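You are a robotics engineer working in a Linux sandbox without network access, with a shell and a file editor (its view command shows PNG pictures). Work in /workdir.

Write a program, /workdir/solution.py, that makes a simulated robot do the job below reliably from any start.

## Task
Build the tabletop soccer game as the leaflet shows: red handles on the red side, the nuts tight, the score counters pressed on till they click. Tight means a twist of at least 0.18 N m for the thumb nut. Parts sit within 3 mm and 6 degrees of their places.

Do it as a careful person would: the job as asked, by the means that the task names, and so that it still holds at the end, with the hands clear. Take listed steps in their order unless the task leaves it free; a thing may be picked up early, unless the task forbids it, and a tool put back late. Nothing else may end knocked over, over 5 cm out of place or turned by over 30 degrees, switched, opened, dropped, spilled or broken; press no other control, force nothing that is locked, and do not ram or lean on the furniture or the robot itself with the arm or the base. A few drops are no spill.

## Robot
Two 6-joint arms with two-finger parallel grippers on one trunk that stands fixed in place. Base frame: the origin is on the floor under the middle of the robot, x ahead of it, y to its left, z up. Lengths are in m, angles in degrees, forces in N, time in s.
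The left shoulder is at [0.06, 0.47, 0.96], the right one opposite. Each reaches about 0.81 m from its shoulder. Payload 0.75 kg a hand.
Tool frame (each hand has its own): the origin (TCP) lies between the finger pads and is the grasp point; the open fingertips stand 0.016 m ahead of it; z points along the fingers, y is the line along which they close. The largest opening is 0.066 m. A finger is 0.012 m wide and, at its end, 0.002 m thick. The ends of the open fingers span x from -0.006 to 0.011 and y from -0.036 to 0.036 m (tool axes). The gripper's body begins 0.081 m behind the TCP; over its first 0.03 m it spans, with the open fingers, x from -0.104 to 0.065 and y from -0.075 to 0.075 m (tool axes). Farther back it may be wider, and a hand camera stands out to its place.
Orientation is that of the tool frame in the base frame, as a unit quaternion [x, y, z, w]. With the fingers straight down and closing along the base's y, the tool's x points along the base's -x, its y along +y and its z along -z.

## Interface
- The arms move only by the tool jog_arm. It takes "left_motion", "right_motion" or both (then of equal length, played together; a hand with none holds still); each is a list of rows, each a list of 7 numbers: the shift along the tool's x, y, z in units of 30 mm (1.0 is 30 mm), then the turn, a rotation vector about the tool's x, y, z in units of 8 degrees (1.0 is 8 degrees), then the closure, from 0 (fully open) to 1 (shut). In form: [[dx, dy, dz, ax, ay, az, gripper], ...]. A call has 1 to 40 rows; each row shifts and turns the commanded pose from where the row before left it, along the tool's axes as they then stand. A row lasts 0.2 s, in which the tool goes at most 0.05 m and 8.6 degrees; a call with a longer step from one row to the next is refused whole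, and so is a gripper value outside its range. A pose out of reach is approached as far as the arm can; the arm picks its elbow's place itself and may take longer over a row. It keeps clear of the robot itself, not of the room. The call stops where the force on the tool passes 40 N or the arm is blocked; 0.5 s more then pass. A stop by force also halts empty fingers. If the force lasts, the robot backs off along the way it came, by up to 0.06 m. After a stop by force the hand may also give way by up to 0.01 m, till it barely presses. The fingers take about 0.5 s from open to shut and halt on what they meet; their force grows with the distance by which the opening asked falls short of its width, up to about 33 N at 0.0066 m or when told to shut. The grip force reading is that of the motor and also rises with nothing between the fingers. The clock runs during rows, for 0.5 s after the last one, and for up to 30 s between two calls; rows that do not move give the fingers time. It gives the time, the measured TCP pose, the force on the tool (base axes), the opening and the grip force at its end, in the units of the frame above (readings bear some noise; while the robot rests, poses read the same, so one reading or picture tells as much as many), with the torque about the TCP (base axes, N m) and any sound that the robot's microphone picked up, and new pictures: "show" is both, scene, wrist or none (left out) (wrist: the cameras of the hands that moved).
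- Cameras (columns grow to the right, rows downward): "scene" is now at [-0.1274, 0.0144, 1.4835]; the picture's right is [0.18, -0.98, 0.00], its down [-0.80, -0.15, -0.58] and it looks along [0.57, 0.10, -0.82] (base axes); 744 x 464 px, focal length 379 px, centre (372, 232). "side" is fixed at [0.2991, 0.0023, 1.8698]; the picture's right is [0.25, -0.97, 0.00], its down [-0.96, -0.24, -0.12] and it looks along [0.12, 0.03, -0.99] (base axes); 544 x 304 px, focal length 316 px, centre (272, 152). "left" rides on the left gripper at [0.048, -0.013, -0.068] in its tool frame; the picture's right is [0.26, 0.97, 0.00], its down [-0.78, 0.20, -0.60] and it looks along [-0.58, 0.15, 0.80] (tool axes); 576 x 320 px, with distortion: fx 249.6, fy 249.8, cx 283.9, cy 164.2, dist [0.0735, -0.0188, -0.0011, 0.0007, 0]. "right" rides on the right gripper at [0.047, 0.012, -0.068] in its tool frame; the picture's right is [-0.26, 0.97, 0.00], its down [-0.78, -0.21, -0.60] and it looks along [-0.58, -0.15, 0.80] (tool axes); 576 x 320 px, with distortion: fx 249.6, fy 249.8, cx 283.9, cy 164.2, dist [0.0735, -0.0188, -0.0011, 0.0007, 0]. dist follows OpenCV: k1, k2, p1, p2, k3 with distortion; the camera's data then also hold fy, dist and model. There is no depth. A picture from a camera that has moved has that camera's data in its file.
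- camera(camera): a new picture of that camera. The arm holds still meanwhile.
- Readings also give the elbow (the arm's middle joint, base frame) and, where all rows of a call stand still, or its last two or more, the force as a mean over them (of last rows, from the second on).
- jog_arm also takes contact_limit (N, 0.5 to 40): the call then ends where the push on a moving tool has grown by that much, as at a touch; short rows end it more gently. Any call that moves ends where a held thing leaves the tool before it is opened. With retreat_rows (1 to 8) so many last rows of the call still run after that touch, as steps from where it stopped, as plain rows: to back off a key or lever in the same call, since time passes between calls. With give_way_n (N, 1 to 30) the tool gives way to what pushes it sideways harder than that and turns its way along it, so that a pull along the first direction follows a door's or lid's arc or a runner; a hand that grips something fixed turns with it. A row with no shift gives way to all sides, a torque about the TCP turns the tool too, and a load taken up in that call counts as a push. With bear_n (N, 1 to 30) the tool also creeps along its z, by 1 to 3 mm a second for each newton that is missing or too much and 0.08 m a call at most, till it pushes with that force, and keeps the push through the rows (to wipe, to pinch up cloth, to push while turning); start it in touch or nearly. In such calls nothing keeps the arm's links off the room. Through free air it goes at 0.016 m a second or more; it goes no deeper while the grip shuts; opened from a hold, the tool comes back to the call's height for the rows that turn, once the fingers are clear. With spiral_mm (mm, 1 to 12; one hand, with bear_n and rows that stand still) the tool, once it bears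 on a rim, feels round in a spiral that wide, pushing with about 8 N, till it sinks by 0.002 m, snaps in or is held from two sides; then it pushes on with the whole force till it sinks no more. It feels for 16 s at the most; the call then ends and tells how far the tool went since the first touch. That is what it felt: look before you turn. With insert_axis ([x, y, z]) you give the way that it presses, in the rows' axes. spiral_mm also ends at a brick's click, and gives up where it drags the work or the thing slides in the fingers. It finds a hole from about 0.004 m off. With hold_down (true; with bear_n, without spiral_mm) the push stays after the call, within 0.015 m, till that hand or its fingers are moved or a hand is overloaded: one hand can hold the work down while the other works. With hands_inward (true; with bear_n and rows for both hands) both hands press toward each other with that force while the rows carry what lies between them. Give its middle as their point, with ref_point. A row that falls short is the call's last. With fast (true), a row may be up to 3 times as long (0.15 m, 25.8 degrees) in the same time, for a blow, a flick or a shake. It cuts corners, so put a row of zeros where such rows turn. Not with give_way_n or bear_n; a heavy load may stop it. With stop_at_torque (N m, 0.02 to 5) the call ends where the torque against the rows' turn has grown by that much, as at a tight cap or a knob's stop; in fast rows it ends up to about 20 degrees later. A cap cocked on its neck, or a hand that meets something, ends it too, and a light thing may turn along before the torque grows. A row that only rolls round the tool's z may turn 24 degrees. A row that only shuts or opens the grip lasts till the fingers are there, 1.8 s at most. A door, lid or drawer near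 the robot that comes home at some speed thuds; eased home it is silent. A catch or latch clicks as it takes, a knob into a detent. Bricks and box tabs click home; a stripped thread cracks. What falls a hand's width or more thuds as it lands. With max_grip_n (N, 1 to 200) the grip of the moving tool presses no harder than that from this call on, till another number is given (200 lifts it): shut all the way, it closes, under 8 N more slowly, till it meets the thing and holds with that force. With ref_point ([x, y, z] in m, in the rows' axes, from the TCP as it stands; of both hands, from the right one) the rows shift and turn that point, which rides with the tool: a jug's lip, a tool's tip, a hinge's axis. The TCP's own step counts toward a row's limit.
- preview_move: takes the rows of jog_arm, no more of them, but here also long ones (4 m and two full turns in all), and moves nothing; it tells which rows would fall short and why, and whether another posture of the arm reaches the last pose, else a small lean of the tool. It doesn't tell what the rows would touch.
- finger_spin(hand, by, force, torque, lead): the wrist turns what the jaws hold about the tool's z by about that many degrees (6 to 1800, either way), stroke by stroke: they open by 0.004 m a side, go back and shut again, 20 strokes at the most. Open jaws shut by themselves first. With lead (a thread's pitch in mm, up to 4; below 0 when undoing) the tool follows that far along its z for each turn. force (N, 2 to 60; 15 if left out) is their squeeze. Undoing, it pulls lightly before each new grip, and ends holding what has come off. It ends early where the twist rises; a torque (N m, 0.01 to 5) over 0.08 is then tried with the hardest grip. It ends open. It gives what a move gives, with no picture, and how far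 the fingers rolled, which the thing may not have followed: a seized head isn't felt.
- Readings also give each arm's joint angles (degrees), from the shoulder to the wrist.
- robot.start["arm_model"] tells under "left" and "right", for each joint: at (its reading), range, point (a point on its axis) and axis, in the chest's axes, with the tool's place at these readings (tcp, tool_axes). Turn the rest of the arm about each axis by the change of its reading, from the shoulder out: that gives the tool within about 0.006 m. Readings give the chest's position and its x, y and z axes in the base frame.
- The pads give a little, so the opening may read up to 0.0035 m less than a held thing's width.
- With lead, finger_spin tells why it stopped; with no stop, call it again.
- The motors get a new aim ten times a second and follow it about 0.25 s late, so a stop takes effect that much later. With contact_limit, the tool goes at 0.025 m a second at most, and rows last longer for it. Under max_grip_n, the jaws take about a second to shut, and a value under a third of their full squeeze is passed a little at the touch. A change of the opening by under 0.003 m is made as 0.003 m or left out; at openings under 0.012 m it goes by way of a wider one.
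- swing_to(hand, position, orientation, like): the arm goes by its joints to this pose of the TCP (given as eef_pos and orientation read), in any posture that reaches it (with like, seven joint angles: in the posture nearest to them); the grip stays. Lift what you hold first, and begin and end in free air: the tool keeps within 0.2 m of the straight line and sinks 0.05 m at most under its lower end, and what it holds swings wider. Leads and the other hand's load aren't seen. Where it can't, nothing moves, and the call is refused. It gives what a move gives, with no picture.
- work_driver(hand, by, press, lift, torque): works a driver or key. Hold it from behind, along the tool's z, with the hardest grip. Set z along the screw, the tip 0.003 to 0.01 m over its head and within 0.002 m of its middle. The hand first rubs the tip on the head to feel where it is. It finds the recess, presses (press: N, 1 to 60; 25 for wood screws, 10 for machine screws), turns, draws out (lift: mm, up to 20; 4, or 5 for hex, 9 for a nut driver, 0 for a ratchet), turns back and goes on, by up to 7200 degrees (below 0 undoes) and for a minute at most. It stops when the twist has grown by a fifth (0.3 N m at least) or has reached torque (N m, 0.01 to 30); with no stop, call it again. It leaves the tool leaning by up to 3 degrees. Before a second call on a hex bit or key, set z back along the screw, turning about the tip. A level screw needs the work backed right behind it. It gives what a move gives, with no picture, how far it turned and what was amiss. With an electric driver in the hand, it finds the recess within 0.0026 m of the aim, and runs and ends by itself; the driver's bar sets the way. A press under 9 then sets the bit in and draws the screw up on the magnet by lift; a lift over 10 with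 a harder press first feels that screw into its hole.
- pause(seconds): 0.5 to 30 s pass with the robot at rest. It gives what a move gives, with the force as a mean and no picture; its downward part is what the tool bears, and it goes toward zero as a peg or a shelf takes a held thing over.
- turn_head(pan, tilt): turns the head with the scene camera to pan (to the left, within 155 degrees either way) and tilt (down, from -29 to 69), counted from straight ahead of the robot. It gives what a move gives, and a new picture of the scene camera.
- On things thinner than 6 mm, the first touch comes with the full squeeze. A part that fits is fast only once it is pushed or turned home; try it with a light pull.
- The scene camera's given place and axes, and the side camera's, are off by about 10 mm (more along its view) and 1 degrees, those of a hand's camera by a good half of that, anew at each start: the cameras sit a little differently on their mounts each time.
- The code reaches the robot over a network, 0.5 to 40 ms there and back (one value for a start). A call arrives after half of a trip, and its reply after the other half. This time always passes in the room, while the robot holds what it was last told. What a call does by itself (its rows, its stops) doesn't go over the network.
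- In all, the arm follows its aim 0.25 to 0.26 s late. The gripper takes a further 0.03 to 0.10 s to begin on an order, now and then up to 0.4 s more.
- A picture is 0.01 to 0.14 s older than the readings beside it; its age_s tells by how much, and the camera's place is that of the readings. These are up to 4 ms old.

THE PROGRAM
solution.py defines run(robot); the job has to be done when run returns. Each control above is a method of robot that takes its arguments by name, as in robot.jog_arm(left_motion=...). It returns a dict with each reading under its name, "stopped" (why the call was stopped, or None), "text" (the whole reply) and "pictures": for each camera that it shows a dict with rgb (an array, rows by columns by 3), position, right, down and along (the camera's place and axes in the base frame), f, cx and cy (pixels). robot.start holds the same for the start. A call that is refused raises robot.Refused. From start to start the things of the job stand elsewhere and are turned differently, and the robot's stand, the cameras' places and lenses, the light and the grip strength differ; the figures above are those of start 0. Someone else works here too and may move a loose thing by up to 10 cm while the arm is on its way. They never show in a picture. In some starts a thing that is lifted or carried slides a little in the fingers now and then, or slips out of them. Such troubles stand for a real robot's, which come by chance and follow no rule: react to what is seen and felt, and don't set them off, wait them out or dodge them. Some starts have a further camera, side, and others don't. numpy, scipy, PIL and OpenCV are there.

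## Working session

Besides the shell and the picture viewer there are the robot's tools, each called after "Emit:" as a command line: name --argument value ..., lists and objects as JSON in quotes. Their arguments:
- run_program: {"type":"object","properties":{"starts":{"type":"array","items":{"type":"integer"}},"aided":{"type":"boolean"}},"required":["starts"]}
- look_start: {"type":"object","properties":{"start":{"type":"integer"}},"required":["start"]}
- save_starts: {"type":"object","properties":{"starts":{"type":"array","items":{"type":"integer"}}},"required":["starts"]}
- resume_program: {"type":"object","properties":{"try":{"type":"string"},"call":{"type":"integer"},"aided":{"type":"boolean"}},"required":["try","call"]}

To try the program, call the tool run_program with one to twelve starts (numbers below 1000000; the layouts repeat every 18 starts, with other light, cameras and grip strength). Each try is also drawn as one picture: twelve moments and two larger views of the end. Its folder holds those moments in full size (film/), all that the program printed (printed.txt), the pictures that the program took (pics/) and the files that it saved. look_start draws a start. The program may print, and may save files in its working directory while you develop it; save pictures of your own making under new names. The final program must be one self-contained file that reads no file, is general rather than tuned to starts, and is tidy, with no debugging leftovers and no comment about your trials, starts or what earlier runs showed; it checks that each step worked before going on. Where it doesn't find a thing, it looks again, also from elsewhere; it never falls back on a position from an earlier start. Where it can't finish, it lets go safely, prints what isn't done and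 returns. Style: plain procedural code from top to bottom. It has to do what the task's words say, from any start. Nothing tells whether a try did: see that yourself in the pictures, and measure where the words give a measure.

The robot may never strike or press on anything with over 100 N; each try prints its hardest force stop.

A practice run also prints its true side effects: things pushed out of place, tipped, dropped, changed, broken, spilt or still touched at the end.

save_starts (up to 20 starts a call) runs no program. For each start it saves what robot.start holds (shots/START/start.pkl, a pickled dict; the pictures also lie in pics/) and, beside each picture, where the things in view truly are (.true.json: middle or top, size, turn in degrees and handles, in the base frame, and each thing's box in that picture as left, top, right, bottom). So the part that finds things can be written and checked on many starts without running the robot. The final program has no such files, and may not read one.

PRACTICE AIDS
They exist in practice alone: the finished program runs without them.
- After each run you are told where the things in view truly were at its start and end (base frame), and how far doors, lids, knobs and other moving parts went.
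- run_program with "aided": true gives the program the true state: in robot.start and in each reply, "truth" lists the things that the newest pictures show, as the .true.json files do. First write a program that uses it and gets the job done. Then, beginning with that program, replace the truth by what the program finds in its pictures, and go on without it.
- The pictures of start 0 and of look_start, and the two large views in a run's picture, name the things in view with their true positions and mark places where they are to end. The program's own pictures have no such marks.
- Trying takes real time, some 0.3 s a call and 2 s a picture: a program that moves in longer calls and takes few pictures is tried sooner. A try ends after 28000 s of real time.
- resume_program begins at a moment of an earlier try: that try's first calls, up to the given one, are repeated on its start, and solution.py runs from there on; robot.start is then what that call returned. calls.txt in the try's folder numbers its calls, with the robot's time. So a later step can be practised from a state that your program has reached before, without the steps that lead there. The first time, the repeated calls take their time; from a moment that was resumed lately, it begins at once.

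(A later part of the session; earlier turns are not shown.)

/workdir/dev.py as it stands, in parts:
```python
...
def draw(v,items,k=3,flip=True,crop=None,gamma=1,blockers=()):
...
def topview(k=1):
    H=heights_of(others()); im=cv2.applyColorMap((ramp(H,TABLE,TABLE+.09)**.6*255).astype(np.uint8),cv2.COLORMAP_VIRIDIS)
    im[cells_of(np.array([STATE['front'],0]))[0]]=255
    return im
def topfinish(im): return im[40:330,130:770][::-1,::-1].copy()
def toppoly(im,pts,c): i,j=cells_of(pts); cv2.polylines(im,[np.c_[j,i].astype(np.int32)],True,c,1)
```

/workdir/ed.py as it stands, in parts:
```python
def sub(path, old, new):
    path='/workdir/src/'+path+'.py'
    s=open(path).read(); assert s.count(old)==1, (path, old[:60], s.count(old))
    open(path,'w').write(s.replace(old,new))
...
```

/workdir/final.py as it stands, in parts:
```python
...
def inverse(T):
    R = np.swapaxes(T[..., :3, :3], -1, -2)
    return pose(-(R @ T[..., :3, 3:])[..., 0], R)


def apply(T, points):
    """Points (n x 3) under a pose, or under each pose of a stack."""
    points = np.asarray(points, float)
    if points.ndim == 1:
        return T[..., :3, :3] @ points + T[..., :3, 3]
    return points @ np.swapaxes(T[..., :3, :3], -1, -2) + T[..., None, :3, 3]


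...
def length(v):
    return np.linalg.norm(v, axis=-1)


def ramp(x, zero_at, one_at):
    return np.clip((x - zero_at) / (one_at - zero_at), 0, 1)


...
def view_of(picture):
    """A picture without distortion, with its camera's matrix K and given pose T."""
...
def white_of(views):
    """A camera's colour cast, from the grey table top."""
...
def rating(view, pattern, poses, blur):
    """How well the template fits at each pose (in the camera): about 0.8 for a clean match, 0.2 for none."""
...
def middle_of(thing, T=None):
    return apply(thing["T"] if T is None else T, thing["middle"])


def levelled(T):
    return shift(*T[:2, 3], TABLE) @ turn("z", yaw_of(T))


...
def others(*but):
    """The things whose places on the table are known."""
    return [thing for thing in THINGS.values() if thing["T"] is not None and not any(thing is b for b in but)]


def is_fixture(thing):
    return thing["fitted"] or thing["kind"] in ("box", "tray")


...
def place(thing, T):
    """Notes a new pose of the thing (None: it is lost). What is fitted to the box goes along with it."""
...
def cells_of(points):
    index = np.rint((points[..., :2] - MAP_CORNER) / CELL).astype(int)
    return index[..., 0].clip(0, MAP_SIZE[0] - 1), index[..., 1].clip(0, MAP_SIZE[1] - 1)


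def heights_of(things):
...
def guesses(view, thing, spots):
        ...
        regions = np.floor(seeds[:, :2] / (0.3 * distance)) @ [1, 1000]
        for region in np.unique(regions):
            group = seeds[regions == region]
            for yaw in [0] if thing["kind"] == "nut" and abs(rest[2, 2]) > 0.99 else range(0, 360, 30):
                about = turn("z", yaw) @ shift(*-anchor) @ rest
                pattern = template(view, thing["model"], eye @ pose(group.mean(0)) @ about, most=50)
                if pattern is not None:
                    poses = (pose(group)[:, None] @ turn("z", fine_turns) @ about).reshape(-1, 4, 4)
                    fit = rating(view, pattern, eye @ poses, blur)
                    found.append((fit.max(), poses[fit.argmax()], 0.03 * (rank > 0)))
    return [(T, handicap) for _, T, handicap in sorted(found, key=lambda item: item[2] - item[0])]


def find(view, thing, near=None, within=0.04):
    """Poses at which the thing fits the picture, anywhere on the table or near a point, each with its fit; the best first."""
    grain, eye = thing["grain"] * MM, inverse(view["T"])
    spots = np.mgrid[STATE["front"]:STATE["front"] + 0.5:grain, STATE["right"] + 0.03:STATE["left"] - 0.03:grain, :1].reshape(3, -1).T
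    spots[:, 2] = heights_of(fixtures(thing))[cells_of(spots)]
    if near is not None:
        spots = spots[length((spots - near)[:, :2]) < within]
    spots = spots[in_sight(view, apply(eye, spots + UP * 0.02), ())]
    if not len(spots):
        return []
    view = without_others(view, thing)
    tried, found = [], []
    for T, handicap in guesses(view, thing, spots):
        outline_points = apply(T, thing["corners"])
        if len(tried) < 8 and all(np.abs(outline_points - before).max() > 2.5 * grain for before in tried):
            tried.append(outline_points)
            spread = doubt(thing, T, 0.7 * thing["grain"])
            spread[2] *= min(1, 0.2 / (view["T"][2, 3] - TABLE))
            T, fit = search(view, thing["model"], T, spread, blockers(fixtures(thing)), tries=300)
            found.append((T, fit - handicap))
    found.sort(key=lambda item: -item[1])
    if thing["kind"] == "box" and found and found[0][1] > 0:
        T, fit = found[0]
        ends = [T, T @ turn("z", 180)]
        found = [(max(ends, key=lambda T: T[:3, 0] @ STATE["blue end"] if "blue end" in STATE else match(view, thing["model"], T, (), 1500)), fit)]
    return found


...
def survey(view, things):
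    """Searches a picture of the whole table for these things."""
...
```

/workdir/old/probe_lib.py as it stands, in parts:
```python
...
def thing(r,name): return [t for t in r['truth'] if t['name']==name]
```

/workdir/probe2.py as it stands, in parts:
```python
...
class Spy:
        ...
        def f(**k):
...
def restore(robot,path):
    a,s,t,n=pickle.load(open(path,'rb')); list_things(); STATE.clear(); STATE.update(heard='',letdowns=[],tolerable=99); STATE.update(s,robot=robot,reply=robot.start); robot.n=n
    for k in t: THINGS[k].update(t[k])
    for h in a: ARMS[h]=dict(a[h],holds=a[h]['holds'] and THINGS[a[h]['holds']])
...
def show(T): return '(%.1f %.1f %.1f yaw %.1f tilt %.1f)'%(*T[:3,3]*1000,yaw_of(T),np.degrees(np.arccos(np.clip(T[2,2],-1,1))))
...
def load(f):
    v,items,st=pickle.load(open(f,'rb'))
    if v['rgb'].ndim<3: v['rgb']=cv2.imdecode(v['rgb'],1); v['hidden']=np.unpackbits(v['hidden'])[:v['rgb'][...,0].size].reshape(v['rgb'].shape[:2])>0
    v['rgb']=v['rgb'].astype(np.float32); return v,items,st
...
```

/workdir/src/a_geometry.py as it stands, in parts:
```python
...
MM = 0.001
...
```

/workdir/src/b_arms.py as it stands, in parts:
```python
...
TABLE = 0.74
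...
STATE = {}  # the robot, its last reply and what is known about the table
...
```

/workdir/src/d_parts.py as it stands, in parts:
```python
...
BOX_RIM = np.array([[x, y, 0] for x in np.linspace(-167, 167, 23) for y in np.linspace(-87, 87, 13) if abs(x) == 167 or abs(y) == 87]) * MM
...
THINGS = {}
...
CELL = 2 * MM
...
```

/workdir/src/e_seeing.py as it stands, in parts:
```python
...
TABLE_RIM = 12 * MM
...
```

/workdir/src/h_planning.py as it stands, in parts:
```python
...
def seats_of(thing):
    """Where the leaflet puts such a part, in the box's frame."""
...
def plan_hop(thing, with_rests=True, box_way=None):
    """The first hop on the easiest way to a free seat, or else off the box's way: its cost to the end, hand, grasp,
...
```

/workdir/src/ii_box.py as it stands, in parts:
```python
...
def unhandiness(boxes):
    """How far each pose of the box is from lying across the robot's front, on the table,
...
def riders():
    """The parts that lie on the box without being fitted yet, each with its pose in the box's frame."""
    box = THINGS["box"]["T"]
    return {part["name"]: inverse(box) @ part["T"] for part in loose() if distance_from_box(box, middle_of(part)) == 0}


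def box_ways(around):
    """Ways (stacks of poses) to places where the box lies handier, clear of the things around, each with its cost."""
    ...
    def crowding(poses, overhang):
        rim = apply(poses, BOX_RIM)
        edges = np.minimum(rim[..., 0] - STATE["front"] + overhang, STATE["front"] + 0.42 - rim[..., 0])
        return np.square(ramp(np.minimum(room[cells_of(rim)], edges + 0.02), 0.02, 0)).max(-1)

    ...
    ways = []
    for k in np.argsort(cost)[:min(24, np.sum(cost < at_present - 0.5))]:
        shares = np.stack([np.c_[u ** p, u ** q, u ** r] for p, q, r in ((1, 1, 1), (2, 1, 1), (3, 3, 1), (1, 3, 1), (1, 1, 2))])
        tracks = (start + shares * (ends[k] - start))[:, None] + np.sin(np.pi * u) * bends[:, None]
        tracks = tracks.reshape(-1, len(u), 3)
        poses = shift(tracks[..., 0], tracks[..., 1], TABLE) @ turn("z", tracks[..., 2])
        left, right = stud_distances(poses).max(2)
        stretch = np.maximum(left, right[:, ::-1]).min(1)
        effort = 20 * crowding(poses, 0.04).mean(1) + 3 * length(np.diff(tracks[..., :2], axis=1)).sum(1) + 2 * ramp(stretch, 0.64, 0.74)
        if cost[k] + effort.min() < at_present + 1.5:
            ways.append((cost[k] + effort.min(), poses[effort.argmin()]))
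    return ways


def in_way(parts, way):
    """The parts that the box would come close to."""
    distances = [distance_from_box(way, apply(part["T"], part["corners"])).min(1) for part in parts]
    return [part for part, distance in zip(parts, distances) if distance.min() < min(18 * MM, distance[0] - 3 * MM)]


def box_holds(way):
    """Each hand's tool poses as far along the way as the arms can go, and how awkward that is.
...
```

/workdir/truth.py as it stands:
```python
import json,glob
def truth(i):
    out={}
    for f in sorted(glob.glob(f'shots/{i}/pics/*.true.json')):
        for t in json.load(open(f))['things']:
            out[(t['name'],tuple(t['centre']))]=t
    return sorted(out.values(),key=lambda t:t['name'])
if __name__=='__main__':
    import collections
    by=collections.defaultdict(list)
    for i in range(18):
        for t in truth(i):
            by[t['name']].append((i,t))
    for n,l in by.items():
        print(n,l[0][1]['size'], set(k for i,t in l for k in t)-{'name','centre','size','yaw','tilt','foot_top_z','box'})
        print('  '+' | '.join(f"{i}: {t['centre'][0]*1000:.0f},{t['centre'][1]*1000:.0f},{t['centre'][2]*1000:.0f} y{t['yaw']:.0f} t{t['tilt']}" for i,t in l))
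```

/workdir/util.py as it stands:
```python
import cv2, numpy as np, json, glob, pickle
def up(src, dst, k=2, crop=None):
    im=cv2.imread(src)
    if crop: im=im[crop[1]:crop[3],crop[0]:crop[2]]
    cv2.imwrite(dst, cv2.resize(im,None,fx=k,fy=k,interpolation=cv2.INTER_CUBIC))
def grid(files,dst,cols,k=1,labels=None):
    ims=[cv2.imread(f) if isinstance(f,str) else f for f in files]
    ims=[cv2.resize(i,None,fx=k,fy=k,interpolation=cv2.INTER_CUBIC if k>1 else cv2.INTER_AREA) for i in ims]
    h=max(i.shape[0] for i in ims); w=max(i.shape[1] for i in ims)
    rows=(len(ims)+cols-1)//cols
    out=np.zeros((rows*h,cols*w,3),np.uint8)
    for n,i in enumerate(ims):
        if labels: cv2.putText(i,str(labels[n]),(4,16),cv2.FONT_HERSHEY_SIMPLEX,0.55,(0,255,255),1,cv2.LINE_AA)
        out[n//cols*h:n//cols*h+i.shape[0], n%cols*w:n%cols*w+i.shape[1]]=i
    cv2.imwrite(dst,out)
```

```bash
cd /workdir; cat > t_drag.py <<'E'
from dev import *
class R: start={}
ims=[]
for ck in sys.argv[1:]:
    restore(R,'runs/%s/ck_stock.pkl'%ck); STATE['letdowns']=[]
    box=THINGS['box']; place(box,levelled(box['T']))
    around = [thing for thing in others(box) if not thing["fitted"] and thing["name"] not in riders()]
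    small = [part for part in around if part["kind"] in ("nut", "counter") and part["asides"] < 2]
    t0=time.time()
    ways = box_ways(around) + box_ways([thing for thing in around if not any(thing is part for part in small)])
    options = [(cost + 0.7 * len(in_way(small, way)), way, *box_holds(way)) for cost, way in ways]
    options = [o for o in options if np.isfinite(o[2])]
    options.sort(key=lambda option: option[0] + 0.3 * option[2])
    room = cv2.distanceTransform((heights_of([t for t in around if not any(t is p for p in small)]) < TABLE + MM).astype(np.uint8), cv2.DIST_L2, 5) * CELL
    print(ck,'present %.1f'%unhandiness(box['T']),'front %.3f'%STATE['front'],len(options),'%.0fs'%(time.time()-t0))
    for c,way,hc,holds in options[:4]:
        r=room[cells_of(apply(way,BOX_RIM))].min(1)*1000
        print('   %.2f %.2f'%(c,hc),show(way[-1]),len(holds['left']),[p['name'] for p in in_way(small,way)],r.round().astype(int).tolist())
    im=topview()
    if options:
        for T in options[0][1][::3]: toppoly(im,apply(T,np.array([[167,87,0],[-167,87,0],[-167,-87,0],[167,-87,0]])*MM),(0,0,255))
    ims.append(topfinish(im))
cv2.imwrite('v/v.png',np.vstack([np.hstack((ims+[ims[0]*0])[i:i+2]) for i in range(0,len(ims),2)]))
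E
python t_drag.py 046_start105 046_start87 046_start15; ls runs/04[2-4]*/ck_stock.pkl | wc -l
```

```text
046_start105 present 14.7 front 0.284 48 5s
   3.29 0.60 (395.0 30.0 740.0 yaw -98.0 tilt 0.0) 31 [] [48, 50, 52, 54, 56, 56, 58, 58, 56, 56, 54, 52, 50, 48, 43, 40, 36, 32, 26, 20, 17, 14, 11, 8, 0, 10, 13, 6, 14, 20, 24]
   3.47 0.60 (375.0 20.0 740.0 yaw -90.0 tilt 0.0) 31 ['nut 1'] [48, 50, 52, 54, 54, 54, 54, 54, 52, 50, 48, 46, 44, 40, 38, 34, 30, 26, 22, 18, 16, 11, 8, 8, 8, 8, 8, 10, 14, 18, 26]
   3.48 0.61 (380.0 30.0 740.0 yaw -90.0 tilt 0.0) 31 [] [48, 50, 52, 54, 56, 56, 56, 56, 56, 54, 52, 50, 48, 44, 40, 36, 32, 29, 22, 16, 14, 12, 9, 0, 9, 9, 8, 15, 22, 24, 18]
   3.52 0.61 (370.0 20.0 740.0 yaw -90.0 tilt 0.0) 31 ['nut 1'] [48, 50, 52, 54, 54, 54, 54, 54, 52, 50, 48, 46, 44, 40, 38, 34, 30, 26, 22, 18, 16, 12, 10, 8, 8, 8, 8, 10, 14, 18, 26]
046_start87 present 14.6 front 0.286 48 5s
   2.85 0.58 (371.0 20.0 740.0 yaw -90.0 tilt 0.0) 31 [] [46, 48, 50, 52, 52, 52, 52, 52, 50, 48, 46, 44, 42, 38, 37, 33, 30, 26, 22, 20, 16, 12, 10, 8, 8, 8, 8, 10, 14, 18, 24]
   2.85 0.58 (371.0 20.0 740.0 yaw -90.0 tilt 0.0) 31 [] [46, 48, 50, 52, 52, 52, 52, 52, 50, 48, 46, 44, 42, 38, 37, 33, 30, 26, 22, 20, 16, 12, 10, 8, 8, 8, 8, 10, 14, 18, 24]
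   2.95 0.57 (386.0 20.0 740.0 yaw -90.0 tilt 0.0) 31 [] [46, 48, 50, 52, 52, 52, 52, 52, 50, 48, 46, 44, 42, 38, 36, 32, 29, 26, 22, 20, 16, 12, 10, 7, 8, 8, 8, 10, 14, 18, 24]
   2.95 0.57 (386.0 20.0 740.0 yaw -90.0 tilt 0.0) 31 [] [46, 48, 50, 52, 52, 52, 52, 52, 50, 48, 46, 44, 42, 38, 36, 32, 29, 26, 22, 20, 16, 12, 10, 7, 8, 8, 8, 10, 14, 18, 24]
046_start15 present 14.7 front 0.284 48 5s
   2.50 0.59 (375.0 20.0 740.0 yaw -90.0 tilt 0.0) 31 [] [48, 50, 52, 54, 54, 54, 54, 54, 52, 52, 50, 46, 44, 40, 38, 34, 30, 26, 22, 20, 17, 14, 12, 4, 10, 10, 10, 12, 16, 20, 26]
   2.50 0.59 (375.0 20.0 740.0 yaw -90.0 tilt 0.0) 31 [] [48, 50, 52, 54, 54, 54, 54, 54, 52, 52, 50, 46, 44, 40, 38, 34, 30, 26, 22, 20, 17, 14, 12, 4, 10, 10, 10, 12, 16, 20, 26]
   2.79 0.57 (390.0 20.0 740.0 yaw -90.0 tilt 0.0) 31 [] [48, 50, 52, 54, 54, 54, 54, 54, 52, 52, 50, 46, 44, 40, 38, 34, 30, 26, 22, 20, 16, 13, 12, 4, 10, 10, 10, 12, 16, 20, 26]
   2.79 0.57 (390.0 20.0 740.0 yaw -90.0 tilt 0.0) 31 [] [48, 50, 52, 54, 54, 54, 54, 54, 52, 52, 50, 46, 44, 40, 38, 34, 30, 26, 22, 20, 16, 13, 12, 4, 10, 10, 10, 12, 16, 20, 26]
36
```

View /workdir/v/v.png

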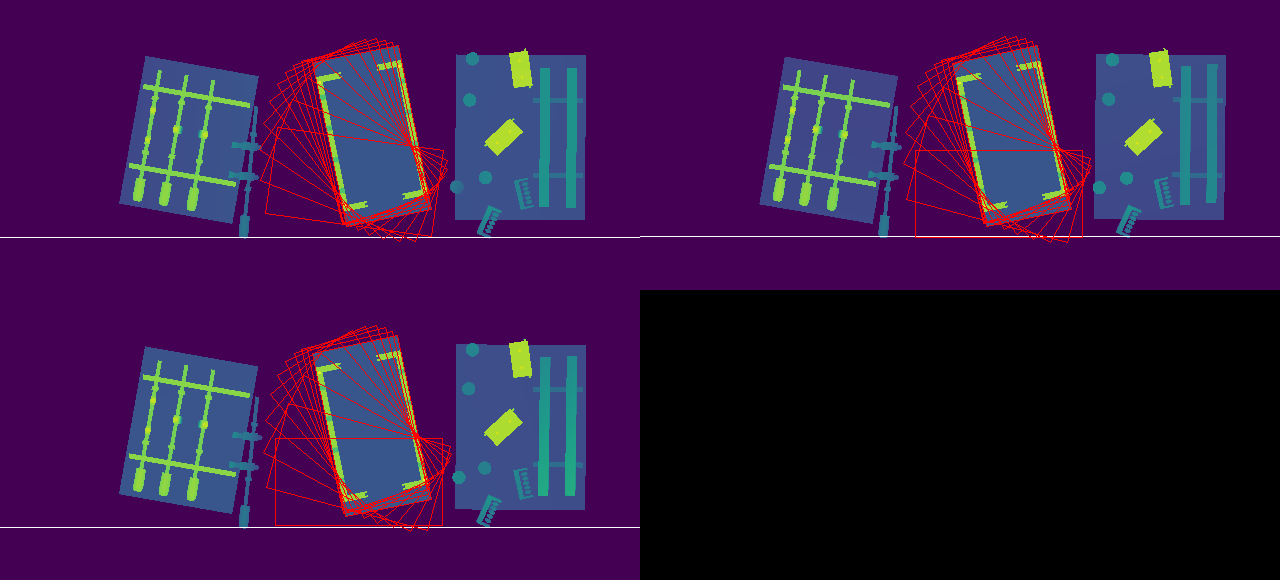

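```bash
cd /workdir; ls runs/045_start105/pics | tail -8; cat runs/045_start105/pics/1026_scene.json; grep -n "def view_of" -A22 src/c_vision.py; cat probe2.py | head -120; cat ed.py; cat runs/045_start105/printed.txt | uniq -c | head -30
```

```text
983_right.json
983_right.png
987_right.json
987_right.png
994_left.json
994_left.png
998_left.json
998_left.png
{"position": [-0.1205, 0.0075, 1.4907], "right": [0.0855, -0.9963, 0.0], "down": [-0.7625, -0.0655, -0.6436], "along": [0.6413, 0.0551, -0.7653], "f": 342.7, "cx": 372.0, "cy": 232.0, "age_s": 0.031}5:def view_of(picture):
6-    """A picture without distortion, with its camera's matrix K and given pose T."""
7-    K = np.array([[picture["f"], 0, picture["cx"]], [0, picture.get("fy", picture["f"]), picture["cy"]], [0, 0, 1.0]])
8-    rgb = picture["rgb"].astype(np.float32)
9-    hidden = np.zeros(rgb.shape[:2], bool)
10-    if "dist" in picture:
11-        u, v = cv2.initUndistortRectifyMap(K, np.array(picture["dist"]), None, K, rgb.shape[1::-1], cv2.CV_32F)
12-        rgb = cv2.remap(rgb, u, v, cv2.INTER_CUBIC, borderMode=cv2.BORDER_REPLICATE).clip(0, 255)
13-        hidden = (u < 2) | (v < 2) | (u > rgb.shape[1] - 3) | (v > rgb.shape[0] - 3)
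14-    hidden[:2] = hidden[-2:] = hidden[:, :2] = hidden[:, -2:] = True
15-    left, _, right = np.linalg.svd(np.c_[picture["right"], picture["down"], picture["along"]])
16-    return dict(K=K, rgb=rgb, hidden=hidden, T=pose(picture["position"], left @ right), white=np.ones(3), layers={})
17-
18-
19-def project(view, points):
20-    """Pixels of points in the camera's frame."""
21-    K = view["K"]
22-    return points[..., :2] / np.maximum(points[..., 2:], 1e-3) * K[[0, 1], [0, 1]] + K[:2, 2]
23-
24-
25-def rays_of(view, pixels):
26-    K, pixels = view["K"], np.asarray(pixels, float)
27-    return np.concatenate([(pixels - K[:2, 2]) / K[[0, 1], [0, 1]], np.ones(pixels.shape[:-1] + (1,))], -1)


# ======== development harness
import pickle,os,time,glob,traceback
np.set_printoptions(precision=2,suppress=True,linewidth=200)
CAP=[5600]
class Spy:
    def __init__(s,robot):
        import sys; sys.stdout=open('log.txt','a',buffering=1); s.r=robot; s.start=robot.start; s.Refused=robot.Refused; s.n=0; s.truth={}
    def __getattr__(s,name):
        def f(**k):
            r=getattr(s.r,name)(**k); s.n+=1
            e=extra(r)
            if r.get('clock',0)>CAP[0]: raise TimeoutError('dev cap')
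            for t in r.get('truth',[]):
                c=np.array(t.get('centre',t.get('top',[0,0,0]))); L=s.truth.setdefault(t['name'],[])
                held=any(a['holds'] and length(c-np.array(r[h+'_eef_pos']))<0.16 and t['name'].split()[-1][:3] in a['holds']['name'] for h,a in ARMS.items())
                if L and not held and min(length(c-p) for p in L)>0.004: print('   TRUE',s.n,t['name'],c,t.get('yaw'),t.get('tilt'),'moved %.0f'%(1000*min(length(c-p) for p in L)))
                if not held and (not L or min(length(c-p) for p in L)>0.004): L.append(c)
            if name not in('jog_arm','camera','swing_to','turn_head') or r.get('stopped') or any(w in ' '.join(e).lower() for w in ('sound','heard','click','thud','spiral','left the','short')) or 'bear_n' in k:
                print('   [%d %s]'%(s.n,name),[l[:110] for l in e if not l.startswith('stops so far')])
            return r
        return f
def extra(r): return [l for l in r['text'].split('\n') if l and not l.startswith(('left','right','chest','head','clock','It is shown'))]
def strip(): return {n:{k:t[k] for k in t if k in('T','fitted','seat','checked','fast','misses','started','facing','asides','idles')} for n,t in THINGS.items()}
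def checkpoint(tag):
    n=STATE['robot'].n
    pickle.dump(({h:dict(a,holds=a['holds'] and a['holds']['name']) for h,a in ARMS.items()},{k:v for k,v in STATE.items() if k not in('robot','reply')},strip(),n),open('ck_%s.pkl'%tag,'wb')); open('ck.txt','a').write('%s %s\n'%(tag,mark(STATE['reply'])))
    print('== checkpoint',tag,'call',n,'clock',STATE['reply'].get('clock'),'cpu %.0f'%time.process_time())
def restore(robot,path):
    a,s,t,n=pickle.load(open(path,'rb')); list_things(); STATE.clear(); STATE.update(heard='',letdowns=[],tolerable=99); STATE.update(s,robot=robot,reply=robot.start); robot.n=n
    for k in t: THINGS[k].update(t[k])
    for h in a: ARMS[h]=dict(a[h],holds=a[h]['holds'] and THINGS[a[h]['holds']])
KEEP=[0]
def keep(view,tag,items=()):
    KEEP[0]+=1; print(' v%d'%KEEP[0],end='' if tag.startswith('hand') else '\n')
    pickle.dump((dict(view,layers={},hidden=np.packbits(view['hidden']),rgb=cv2.imencode('.jpg',view['rgb'].astype(np.uint8),[1,97])[1]),[(t['name'],T) for t,T in items],strip()),open('view_%03d_%s.pkl'%(KEEP[0],tag.replace(' ','_')),'wb'))
def show(T): return '(%.1f %.1f %.1f yaw %.1f tilt %.1f)'%(*T[:3,3]*1000,yaw_of(T),np.degrees(np.arccos(np.clip(T[2,2],-1,1))))
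def tiltof(T): return round(np.degrees(np.arccos(min(1,-T[2,2]))))
def load(f):
    v,items,st=pickle.load(open(f,'rb'))
    if v['rgb'].ndim<3: v['rgb']=cv2.imdecode(v['rgb'],1); v['hidden']=np.unpackbits(v['hidden'])[:v['rgb'][...,0].size].reshape(v['rgb'].shape[:2])>0
    v['rgb']=v['rgb'].astype(np.float32); return v,items,st
def mark(r): return ('%.3f %.3f '%(r['left_eef_pos'][0],r['right_eef_pos'][1]))+'%.3f'%r['left_eef_pos'][2]
def sub(path, old, new):
    path='/workdir/src/'+path+'.py'
    s=open(path).read(); assert s.count(old)==1, (path, old[:60], s.count(old))
    open(path,'w').write(s.replace(old,new))
def between(path, first, last, new):
    path='/workdir/src/'+path+'.py'
    s=open(path).read(); assert s.count(first)==1,(first,s.count(first)); a=s.index(first); b=s.index(last,a+1) if last else len(s)
    open(path,'w').write(s[:a]+new+s[b:])
     24 red striker rod: it isn't to be seen
      1 Not fitted: red striker rod, rail 1, rail 2, nut 1, nut 2, nut 3, nut 4, red counter, blue counter
```

```bash
cd /workdir; cat > t_rod.py <<'E'
from dev import *
import json
class R: start={}
restore(R,'runs/046_start105/ck_stock.pkl')
def pic(p):
    d=json.load(open(p+'.json')); d['rgb']=cv2.imread(p+'.png')[:,:,::-1].copy(); return view_of(d)
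v=pic('runs/045_start105/pics/1026_scene'); v['T']=STATE['head camera']; v['white']=white_of([v])
for t in THINGS.values(): t['T']=None
STATE.pop('blue end')
survey(v,[THINGS['box']]); print(show(THINGS['box']['T']))
for n in ('red goal','blue goal','red keeper rod','blue keeper rod','blue striker rod'):
    t=THINGS[n]; t.update(fitted=True,seat=seats_of(t)[0]); t['T']=THINGS['box']['T']@t['seat']
survey(v,[THINGS['rack'],THINGS['board']]); print(show(THINGS['rack']['T']))
rod=THINGS['red striker rod']; f0=STATE['front']
for d in (0,0.1):
    STATE['front']=f0-d; t0=time.time()
    r=find(v,rod); print(d,[(show(T),round(f,2),apply(T,rod['anchor']).round(3)) for T,f in r[:3]],time.time()-t0)
STATE['front']=f0
cv2.imwrite('v/v.png',draw(v,[(rod['model'],r[0][0]),(THINGS['rack']['model'],THINGS['rack']['T'])],k=4,flip=False,crop='auto'))
rod['T']=r[0][0]; STATE['letdowns']=[]
hop=plan_hop(rod); print(hop['hand'],hop['cost'],hop['taking'],hop['last'])
E
python t_rod.py
```

```text
(370.4 25.3 740.0 yaw -92.8 tilt 0.0)
(452.9 376.4 740.0 yaw -110.8 tilt 0.0)
0 [('(249.5 -37.0 789.4 yaw 167.5 tilt 15.2)', np.float32(0.31), array([0.27, 0.09, 0.76])), ('(199.5 324.8 789.4 yaw 55.9 tilt 14.8)', np.float32(0.28), array([0.31, 0.25, 0.79])), ('(216.3 326.8 790.0 yaw 63.7 tilt 15.3)', np.float32(0.28), array([0.33, 0.27, 0.76]))] 0.7729442119598389
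0.1 [('(368.7 251.5 749.9 yaw 0.4 tilt 91.1)', np.float32(0.41), array([0.26, 0.32, 0.75])), ('(345.8 236.9 789.8 yaw -117.9 tilt 4.1)', np.float32(0.38), array([0.23, 0.3 , 0.79])), ('(367.6 251.9 751.1 yaw -130.0 tilt 88.1)', np.float32(0.38), array([0.25, 0.32, 0.75]))] 1.0688259601593018
left 6.826011583558216 0.003263157778267715 True
```

```bash
cd /workdir; cat > t_drags.py <<'E'
from dev import *
class R: start={}
seen=set()
for ck in sorted(glob.glob('runs/04[2-6]*/ck_stock.pkl')):
    s=int(ck.split('start')[1].split('/')[0])
    restore(R,ck); STATE['letdowns']=[]
    box=THINGS['box']; place(box,levelled(box['T']))
    around = [thing for thing in others(box) if not thing["fitted"] and thing["name"] not in riders()]
    small = [part for part in around if part["kind"] in ("nut", "counter") and part["asides"] < 2]
    ways = box_ways(around) + box_ways([thing for thing in around if not any(thing is part for part in small)])
    options = [(cost + 0.7 * len(in_way(small, way)), way, *box_holds(way)) for cost, way in ways]
    options = [o for o in options if np.isfinite(o[2])]
    if not options: print('%2d %3d none present %.1f'%(s%18,s,unhandiness(box['T']))); continue
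    c,way,hc,holds=min(options,key=lambda option: option[0] + 0.3 * option[2])
    out=[]
    for t in around:
        if any(t is p for p in in_way(small,way)): continue
        room = cv2.distanceTransform((heights_of([t]) < TABLE + MM).astype(np.uint8), cv2.DIST_L2, 5) * CELL
        r=room[cells_of(apply(way,BOX_RIM))].min(1)*1000
        if r.min()<15: out.append('%s %.0f(%d)'%(t['name'],r.min(),(r<3).sum()))
    print('%2d %3d present %.1f cost %.2f end %.2f'%(s%18,s,unhandiness(box['T']),c,unhandiness(way[-1])),show(way[-1])[:32],len(holds['left']),[p['name'] for p in in_way(small,way)],out,flush=True)
E
python t_drags.py | sort -n > v/drags_old.txt; cat v/drags_old.txt
```

```text
 0  36 present 19.4 cost 7.16 end 4.04 (488.0 80.0 740.0 yaw 74.0 tilt  30 ['blue counter'] ['rack 14(0)']
 0  72 present 19.2 cost 6.98 end 3.29 (446.0 80.0 740.0 yaw 82.0 tilt  26 ['blue counter', 'nut 1'] ['rack 14(0)', 'nut 4 0(19)']
 1  37 present 3.9 cost 1.37 end 0.02 (382.0 10.0 740.0 yaw -90.0 tilt 31 ['red counter'] []
 1  55 present 3.9 cost 1.37 end 0.02 (382.0 10.0 740.0 yaw -90.0 tilt 31 ['red counter'] []
 1  73 present 3.8 cost 1.35 end 0.02 (385.0 10.0 740.0 yaw -90.0 tilt 31 ['red counter'] []
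 2  38 present 12.6 cost 2.63 end 1.77 (410.0 80.0 740.0 yaw -106.0 til 31 [] ['rack 13(0)']
 2  56 present 12.7 cost 2.65 end 1.63 (405.0 80.0 740.0 yaw -106.0 til 31 [] ['rack 12(0)']
 2  74 present 12.7 cost 2.83 end 1.83 (395.0 80.0 740.0 yaw -98.0 tilt 31 [] ['rack 10(0)']
 3  39 present 13.1 cost 2.35 end 0.72 (380.0 40.0 740.0 yaw 90.0 tilt  31 [] []
 3  75 present 13.0 cost 2.27 end 0.71 (398.0 40.0 740.0 yaw 82.0 tilt  31 [] []
 4  40 present 11.3 cost 1.79 end 0.22 (383.0 20.0 740.0 yaw -90.0 tilt 31 ['red counter'] []
 4  58 present 11.4 cost 1.86 end 0.28 (385.0 20.0 740.0 yaw -90.0 tilt 31 ['red counter'] []
 4  76 present 11.5 cost 1.81 end 0.22 (383.0 20.0 740.0 yaw -90.0 tilt 31 ['red counter'] []
 5  59 present 7.0 cost 2.73 end 2.26 (365.0 150.0 740.0 yaw -90.0 til 31 [] []
 5  77 present 6.9 cost 2.72 end 2.26 (365.0 150.0 740.0 yaw -90.0 til 31 [] []
 6  60 present 5.6 cost 1.44 end 0.80 (371.0 210.0 740.0 yaw -90.0 til 31 [] []
 7  61 present 9.8 cost 2.54 end 1.94 (370.0 170.0 740.0 yaw -98.0 til 31 [] []
 8  62 present 15.7 cost 1.73 end 0.80 (383.0 40.0 740.0 yaw 90.0 tilt  31 [] []
 8  80 present 15.7 cost 1.58 end 0.06 (365.0 30.0 740.0 yaw 90.0 tilt  31 [] []
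 9  45 present 12.9 cost 4.42 end 3.83 (413.0 140.0 740.0 yaw -90.0 til 31 [] []
 9  63 present 12.6 cost 4.36 end 3.78 (411.0 140.0 740.0 yaw -90.0 til 31 [] []
 9  81 present 12.7 cost 4.36 end 3.78 (411.0 140.0 740.0 yaw -90.0 til 31 [] []
10  64 present 9.7 cost 2.68 end 1.49 (425.0 20.0 740.0 yaw -90.0 tilt 31 [] []
11  47 present 14.2 cost 2.67 end 0.43 (370.0 40.0 740.0 yaw -90.0 tilt 31 ['red counter'] ['board 14(0)', 'rack 10(0)']
11  83 present 14.0 cost 2.32 end 0.13 (370.0 30.0 740.0 yaw -90.0 tilt 31 ['red counter'] ['board 14(0)', 'rack 12(0)']
12  66 present 18.7 cost 1.56 end 0.43 (370.0 40.0 740.0 yaw 90.0 tilt  31 [] ['rack 15(0)']
13  49 present 16.2 cost 3.70 end 2.68 (417.0 70.0 740.0 yaw -90.0 tilt 31 [] []
13  67 present 16.0 cost 4.07 end 3.35 (448.0 80.0 740.0 yaw -98.0 tilt 31 [] []
13  85 present 16.0 cost 3.91 end 3.17 (442.0 80.0 740.0 yaw -98.0 tilt 31 [] []
14  50 present 4.2 cost 1.57 end 1.13 (365.0 80.0 740.0 yaw -98.0 tilt 31 [] ['red counter 4(0)']
14  86 present 4.4 cost 1.65 end 1.20 (375.0 90.0 740.0 yaw -106.0 til 31 [] ['red counter 9(0)']
15  15 present 14.7 cost 2.50 end 0.04 (375.0 20.0 740.0 yaw -90.0 tilt 31 [] ['board 10(0)', 'red striker rod 4(0)']
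15  51 present 14.6 cost 3.41 end 0.60 (400.0 30.0 740.0 yaw -98.0 tilt 31 [] ['board 8(0)', 'red striker rod 8(0)']
15  69 present 14.6 cost 3.17 end 0.04 (375.0 20.0 740.0 yaw -90.0 tilt 31 ['nut 1'] ['board 10(0)', 'red striker rod 7(0)']
15  87 present 14.6 cost 2.85 end 0.04 (371.0 20.0 740.0 yaw -90.0 tilt 31 [] ['board 8(0)', 'red striker rod 8(0)']
15 105 present 14.7 cost 3.29 end 0.44 (395.0 30.0 740.0 yaw -98.0 tilt 31 [] ['red striker rod 0(1)']
16  52 present 9.4 cost 1.26 end 0.51 (365.0 60.0 740.0 yaw -98.0 tilt 31 [] []
17  53 present 14.9 cost 3.84 end 1.97 (403.0 60.0 740.0 yaw -90.0 tilt 31 ['red counter'] []
17  89 present 15.1 cost 4.26 end 2.79 (421.0 70.0 740.0 yaw -90.0 tilt 31 ['red counter'] []
```

```bash
cd /workdir; python - <<'E'
from ed import *
sub('ii_box','''        effort = 20 * crowding(poses, 0.04).mean(1) + 3 * length(np.diff(tracks[..., :2], axis=1)).sum(1) + 2 * ramp(stretch, 0.64, 0.74)
''','''        crowded, travelled = crowding(poses, 0.04), length(np.diff(tracks[..., :2], axis=1)).sum(1)
        effort = 20 * crowded.mean(1) + 3 * ramp(crowded.max(1), 0.3, 1) + 3 * travelled + 2 * ramp(stretch, 0.64, 0.74)
''')
sub('e_seeing','''    grain, eye = thing["grain"] * MM, inverse(view["T"])
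    spots = np.mgrid[STATE["front"]:STATE["front"] + 0.5:grain,''','''    grain, eye = thing["grain"] * MM, inverse(view["T"])
    nearest = STATE["front"] - 0.1 * (thing["kind"] == "rod")  # a rod's handle may stand out over the table's edge
    spots = np.mgrid[nearest:STATE["front"] + 0.5:grain,''')
E
python t_drags.py | sort -n > v/drags_new.txt; diff v/drags_old.txt v/drags_new.txt; cat t_survey.py
```

```text
19c19
<  8  80 present 15.7 cost 1.58 end 0.06 (365.0 30.0 740.0 yaw 90.0 tilt  31 [] []
---
>  8  80 present 15.7 cost 3.27 end 0.06 (365.0 30.0 740.0 yaw 90.0 tilt  31 [] []
32,36c32,36
< 15  15 present 14.7 cost 2.50 end 0.04 (375.0 20.0 740.0 yaw -90.0 tilt 31 [] ['board 10(0)', 'red striker rod 4(0)']
< 15  51 present 14.6 cost 3.41 end 0.60 (400.0 30.0 740.0 yaw -98.0 tilt 31 [] ['board 8(0)', 'red striker rod 8(0)']
< 15  69 present 14.6 cost 3.17 end 0.04 (375.0 20.0 740.0 yaw -90.0 tilt 31 ['nut 1'] ['board 10(0)', 'red striker rod 7(0)']
< 15  87 present 14.6 cost 2.85 end 0.04 (371.0 20.0 740.0 yaw -90.0 tilt 31 [] ['board 8(0)', 'red striker rod 8(0)']
< 15 105 present 14.7 cost 3.29 end 0.44 (395.0 30.0 740.0 yaw -98.0 tilt 31 [] ['red striker rod 0(1)']
---
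> 15  15 present 14.7 cost 3.32 end 0.60 (400.0 30.0 740.0 yaw -98.0 tilt 31 [] ['board 10(0)', 'red striker rod 8(0)']
> 15  51 present 14.6 cost 3.67 end 0.60 (400.0 30.0 740.0 yaw -98.0 tilt 31 [] ['board 8(0)', 'red striker rod 8(0)']
> 15  69 present 14.6 cost 3.52 end 0.34 (390.0 30.0 740.0 yaw -98.0 tilt 31 ['nut 1'] ['board 10(0)', 'red striker rod 10(0)']
> 15  87 present 14.6 cost 3.10 end 0.04 (371.0 20.0 740.0 yaw -90.0 tilt 31 [] ['board 8(0)', 'red striker rod 8(0)']
> 15 105 present 14.7 cost 3.72 end 0.04 (375.0 20.0 740.0 yaw -90.0 tilt 31 ['nut 1'] ['board 8(0)', 'red striker rod 8(0)']
from dev import *
from truth import truth
NAME={'box':'soccer game box','board':'soccer parts board','rack':'rod rack'}
def tname(t): return NAME.get(t['name']) or {'rail':'top rail','nut':'thumb nut'}.get(t['kind']) or t['name'].replace('counter','score counter')
ims=[]
for i in map(int,sys.argv[1:]):
    L=pickle.load(open(glob.glob(f'runs/01[01]_start{i}/log.pkl')[0],'rb')); r=L[0][4]; v=view_of(r['pictures']['scene']); v['white']=white_of([v])
    TR=truth(i)+r['truth']
    list_things(); find_table(v); t0=time.time(); out=[]
    for t in THINGS.values():
        t1=time.time(); T,s=find(v,t)
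        if T is None: out.append(t['name']+' NONE'); continue
        if t['name']=='box':
            b=[x for x in TR if x['name']==tname(t)][0]; B=shift(*b['centre'][:2],TABLE)@turn('z',b['yaw'])
            T0=v['T']; e=nudge_between(B,T); t['T']=T=B; correct_head_camera(v); met=0; find_table(v); out.append(str(e[[0,1,5]].round())+str(nudge_between(T0,v['T']).round(1))+'%.2f'%met)
        if s>.35: t['T']=T
        c=[np.array(x['centre']) for x in TR if x['name']==tname(t)]
        d=min(length((middle_of(t,T)-x)[:2]) for x in c)*1000 if c else -1
        out.append('%s %.2f/%.0f%s'%(''.join(w[:3] if k==0 else w[0] for k,w in enumerate(t['name'].split())),s,d,'!!' if d>15 else ''))
    print(i,'front %.3f %.2f %.2f'%(STATE['front'],STATE['right'],STATE['left']),'%.0fs'%(time.time()-t0),' '.join(out),flush=True)
    c=project(v,apply(inverse(v['T']),[.48,.08,.77]))
    ims.append(draw(v,blockers(others()),3,flip=False,crop=(c[0]-240,c[1]-90,c[0]+240,c[1]+90)))
grid(ims[:4],'v/a%s.png'%sys.argv[1],1)
```

```bash
cd /workdir; python - <<'E'
from ed import *
sub('ii_box','3 * ramp(crowded.max(1), 0.3, 1)','3 * ramp(crowded.max(1) - crowded[:, 0], 0.3, 1)')
E
python t_drags.py | sort -n > v/drags_new.txt; diff v/drags_old.txt v/drags_new.txt | grep '^>'
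cat > t_rods.py <<'E'
from dev import *
import json
class R: start={}
def pic(p):
    d=json.load(open(p[:-4]+'.json')); d['rgb']=cv2.imread(p)[:,:,::-1].copy(); return view_of(d)
for ck in sorted(glob.glob('runs/04[2-6]*/ck_stock.pkl')):
    restore(R,ck); d=os.path.dirname(ck)
    ps=sorted(glob.glob(d+'/pics/*_scene.png'),key=lambda p:int(os.path.basename(p).split('_')[0]))
    ps=[p for p in ps if int(os.path.basename(p).split('_')[0])<80]
    if not ps: print(d,'no picture'); continue
    v=pic(ps[-1]); v['T']=STATE['head camera']; v['white']=white_of([v])
    true={n:t['T'] for n,t in THINGS.items()}; f0=STATE['front']; out=[]
    for off in (0.1,0):
        for n,t in THINGS.items(): t['T']=true[n] if is_fixture(t) or t['kind']=='goal' else None
        STATE['front']=f0+off
        rods=[t for t in THINGS.values() if t['kind']=='rod']; survey(v,rods)
        out.append([None if t['T'] is None or true[t['name']] is None else round(length(apply(t['T'],t['anchor'])-apply(true[t['name']],t['anchor']))*1000) for t in rods])
    print(d,os.path.basename(ps[-1]),*out,flush=True)
E
python t_rods.py
```

```text
> 15  15 present 14.7 cost 3.32 end 0.60 (400.0 30.0 740.0 yaw -98.0 tilt 31 [] ['board 10(0)', 'red striker rod 8(0)']
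> 15  51 present 14.6 cost 3.67 end 0.60 (400.0 30.0 740.0 yaw -98.0 tilt 31 [] ['board 8(0)', 'red striker rod 8(0)']
> 15  69 present 14.6 cost 3.52 end 0.34 (390.0 30.0 740.0 yaw -98.0 tilt 31 ['nut 1'] ['board 10(0)', 'red striker rod 10(0)']
> 15  87 present 14.6 cost 3.10 end 0.04 (371.0 20.0 740.0 yaw -90.0 tilt 31 [] ['board 8(0)', 'red striker rod 8(0)']
> 15 105 present 14.7 cost 3.72 end 0.04 (375.0 20.0 740.0 yaw -90.0 tilt 31 ['nut 1'] ['board 8(0)', 'red striker rod 8(0)']
runs/042_start36 057_scene.png [5, 3, 4, 3] [8, 3, 4, 2]
runs/042_start37 056_scene.png [3, 4, 4, 5] [2, 5, 4, 6]
runs/042_start38 055_scene.png [6, 7, 6, 10] [6, 8, 5, 9]
runs/042_start39 057_scene.png [3, 2, 3, 1] [2, 4, 411, 6]
runs/042_start40 055_scene.png [3, 3, 6, 7] [6, 6, 8, 6]
runs/042_start45 058_scene.png [6, 5, 188, 6] [6, 6, 392, 6]
runs/042_start47 055_scene.png [3, 3, 4, 4] [2, 3, 3, 2]
runs/042_start49 055_scene.png [5, 3, 4, 1] [5, 3, 4, 1]
runs/042_start50 057_scene.png [7, 1, 8, 6] [6, 1, 6, 6]
runs/042_start51 054_scene.png [4, 4, 6, 4] [54, 4, 5, 5]
runs/042_start52 057_scene.png [3, 4, 3, 4] [4, 5, 4, 5]
runs/042_start53 057_scene.png [3, 6, 7, 2] [5, 4, 433, 3]
runs/043_start55 074_scene.png [2, 2, 2, 6] [2, 2, 3, 4]
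runs/043_start56 074_scene.png [8, 3, 7, 6] [10, 3, 10, 6]
runs/043_start58 073_scene.png [4, 6, 4, 5] [5, 3, 3, 4]
runs/043_start59 076_scene.png [3, 7, 414, 3] [4, 4, 416, 6]
runs/043_start60 074_scene.png [157, 2, 3, 5] [153, 4, 5, 4]
runs/043_start61 074_scene.png [5, 2, 4, 7] [4, 4, 53, 54]
runs/043_start62 075_scene.png [6, 7, 5, 6] [5, 5, 3, 6]
runs/043_start63 078_scene.png [6, 6, 6, 1] [5, 4, 4, 5]
runs/043_start64 075_scene.png [3, 45, 5, 4] [657, 10, 393, 3]
runs/043_start66 074_scene.png [3, 4, 5, 55] [3, 3, 6, 2]
runs/043_start67 075_scene.png [3, 6, 5, 4] [5, 7, 6, 2]
runs/043_start69 074_scene.png [2, 2, 3, 7] [3, 3, 7, 4]
runs/044_start72 076_scene.png [6, 8, 9, 5] [8, 6, 8, 4]
runs/044_start73 074_scene.png [5, 206, 5, 547] [5, 207, 4, 217]
runs/044_start74 075_scene.png [7, 7, 11, 7] [9, 6, 11, 8]
runs/044_start75 076_scene.png [3, 4, 3, 3] [4, 5, 3, 4]
runs/044_start76 075_scene.png [3, 3, 7, 7] [4, 5, 7, 6]
runs/044_start77 075_scene.png [4, 8, 4, 4] [5, 4, 4, 4]
runs/044_start80 075_scene.png [5, 4, 4, 3] [4, 5, 300, 3]
runs/044_start81 077_scene.png [6, 5, 3, 6] [8, 5, 4, 4]
runs/044_start83 074_scene.png [1, 3, 3, 3] [1, 3, 6, 5]
runs/044_start85 076_scene.png [3, 5, 5, 5] [4, 4, 5, 6]
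runs/044_start86 076_scene.png [5, 3, 3, 55] [3, 2, 5, 2]
runs/044_start89 075_scene.png [5, 6, 5, 4] [3, 3, 7, 6]
runs/046_start105 074_scene.png [3, 3, 3, 1] [2, 3, 7, 5]
runs/046_start15 073_scene.png [4, 3, 6, 9] [1, 2, 3, 3]
runs/046_start87 072_scene.png [53, 4, 7, 3] [55, 3, 306, 4]
```

```bash
cd /workdir; cat runs/045_start121/printed.txt; ls runs/045_start121/film; head -5 runs/045_start121/calls.txt; wc -l runs/045_start121/calls.txt; ls runs/045_start121/pics | wc -l;  ls runs/045_start121/pics | grep scene.png
```

```text
red goal: the fingers haven't closed on it
nut 4: no grasp reaches it
nut 4: it isn't where it was
nut 4: no grasp reaches it
nut 4: no grasp reaches it
nut 4: no grasp reaches it
nut 4: no grasp reaches it
nut 4: no grasp reaches it
nut 4: no grasp reaches it
The game is built.
00_0s.png
01_87s.png
02_214s.png
03_429s.png
04_808s.png
05_1108s.png
06_1366s.png
07_1862s.png
08_2545s.png
09_3088s.png
10_3605s.png
11_4188s.png
1 0.8 s swing_to
2 1.5 s swing_to
3 2.6 s swing_to
4 7.0 s jog_arm
5 7.7 s swing_to
2691 runs/045_start121/calls.txt
504
000_scene.png
008_scene.png
009_scene.png
074_scene.png
2026_scene.png
```

```bash
cd /workdir; python - <<'E'
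from ed import *
sub('e_seeing','''                    fit = rating(view, pattern, eye @ poses, blur)
''','''                    fit = rating(view, pattern, eye @ poses, blur) - (middle_of(thing, poses)[:, 0] < STATE["front"] - TABLE_RIM)
''')
E
grep -n "def apply" -A8 src/a_geometry.py; sed -i 's/for off in (0.1,0):/for off in (0,):/' t_rods.py; python t_rods.py | awk '{$2="";print}' | paste - - ; python t_rod.py
```

```text
41:def apply(T, points):
42-    """Points (n x 3) under a pose, or under each pose of a stack."""
43-    points = np.asarray(points, float)
44-    if points.ndim == 1:
45-        return T[..., :3, :3] @ points + T[..., :3, 3]
46-    return points @ np.swapaxes(T[..., :3, :3], -1, -2) + T[..., None, :3, 3]
47-
48-
49-def turn_of(T):
runs/042_start36  [8, 3, 4, 2]	runs/042_start37  [2, 5, 4, 6]
runs/042_start38  [6, 8, 5, 9]	runs/042_start39  [2, 4, 4, 6]
runs/042_start40  [6, 6, 8, 6]	runs/042_start45  [6, 6, 392, 6]
runs/042_start47  [2, 3, 3, 2]	runs/042_start49  [5, 3, 4, 1]
runs/042_start50  [6, 1, 6, 6]	runs/042_start51  [54, 4, 5, 5]
runs/042_start52  [4, 5, 4, 5]	runs/042_start53  [5, 4, 6, 3]
runs/043_start55  [2, 2, 3, 4]	runs/043_start56  [10, 3, 11, 6]
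runs/043_start58  [5, 3, 3, 4]	runs/043_start59  [4, 4, 416, 6]
runs/043_start60  [153, 4, 5, 4]	runs/043_start61  [4, 4, 53, 54]
runs/043_start62  [5, 5, 3, 6]	runs/043_start63  [5, 4, 4, 5]
runs/043_start64  [657, 10, 4, 3]	runs/043_start66  [3, 3, 6, 2]
runs/043_start67  [5, 7, 6, 2]	runs/043_start69  [3, 3, 7, 4]
runs/044_start72  [8, 6, 8, 4]	runs/044_start73  [5, 207, 4, 217]
runs/044_start74  [9, 6, 11, 8]	runs/044_start75  [4, 5, 3, 4]
runs/044_start76  [4, 5, 7, 6]	runs/044_start77  [5, 4, 4, 4]
runs/044_start80  [4, 5, 300, 3]	runs/044_start81  [8, 5, 4, 4]
runs/044_start83  [1, 3, 6, 5]	runs/044_start85  [4, 4, 5, 6]
runs/044_start86  [3, 2, 5, 2]	runs/044_start89  [3, 3, 7, 6]
runs/046_start105  [2, 3, 7, 5]	runs/046_start15  [1, 2, 3, 3]
runs/046_start87  [55, 3, 7, 4]	
(370.4 25.3 740.0 yaw -92.8 tilt 0.0)
(452.9 376.4 740.0 yaw -110.8 tilt 0.0)
0 [('(368.7 251.5 749.9 yaw 0.4 tilt 91.1)', np.float32(0.41), array([0.26, 0.32, 0.75])), ('(345.8 236.9 789.8 yaw -117.9 tilt 4.1)', np.float32(0.38), array([0.23, 0.3 , 0.79])), ('(367.6 251.9 751.1 yaw -130.0 tilt 88.1)', np.float32(0.38), array([0.25, 0.32, 0.75]))] 0.6898930072784424
0.1 [('(367.4 251.0 750.5 yaw 42.6 tilt 92.5)', np.float32(0.43), array([0.26, 0.32, 0.75])), ('(367.1 251.3 750.5 yaw -116.4 tilt 82.7)', np.float32(0.37), array([0.25, 0.32, 0.75])), ('(345.7 236.7 789.0 yaw -118.4 tilt 6.8)', np.float32(0.37), array([0.23, 0.3 , 0.79]))] 0.7029271125793457
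left 7.013608993771854 0.011091900106162905 True
```

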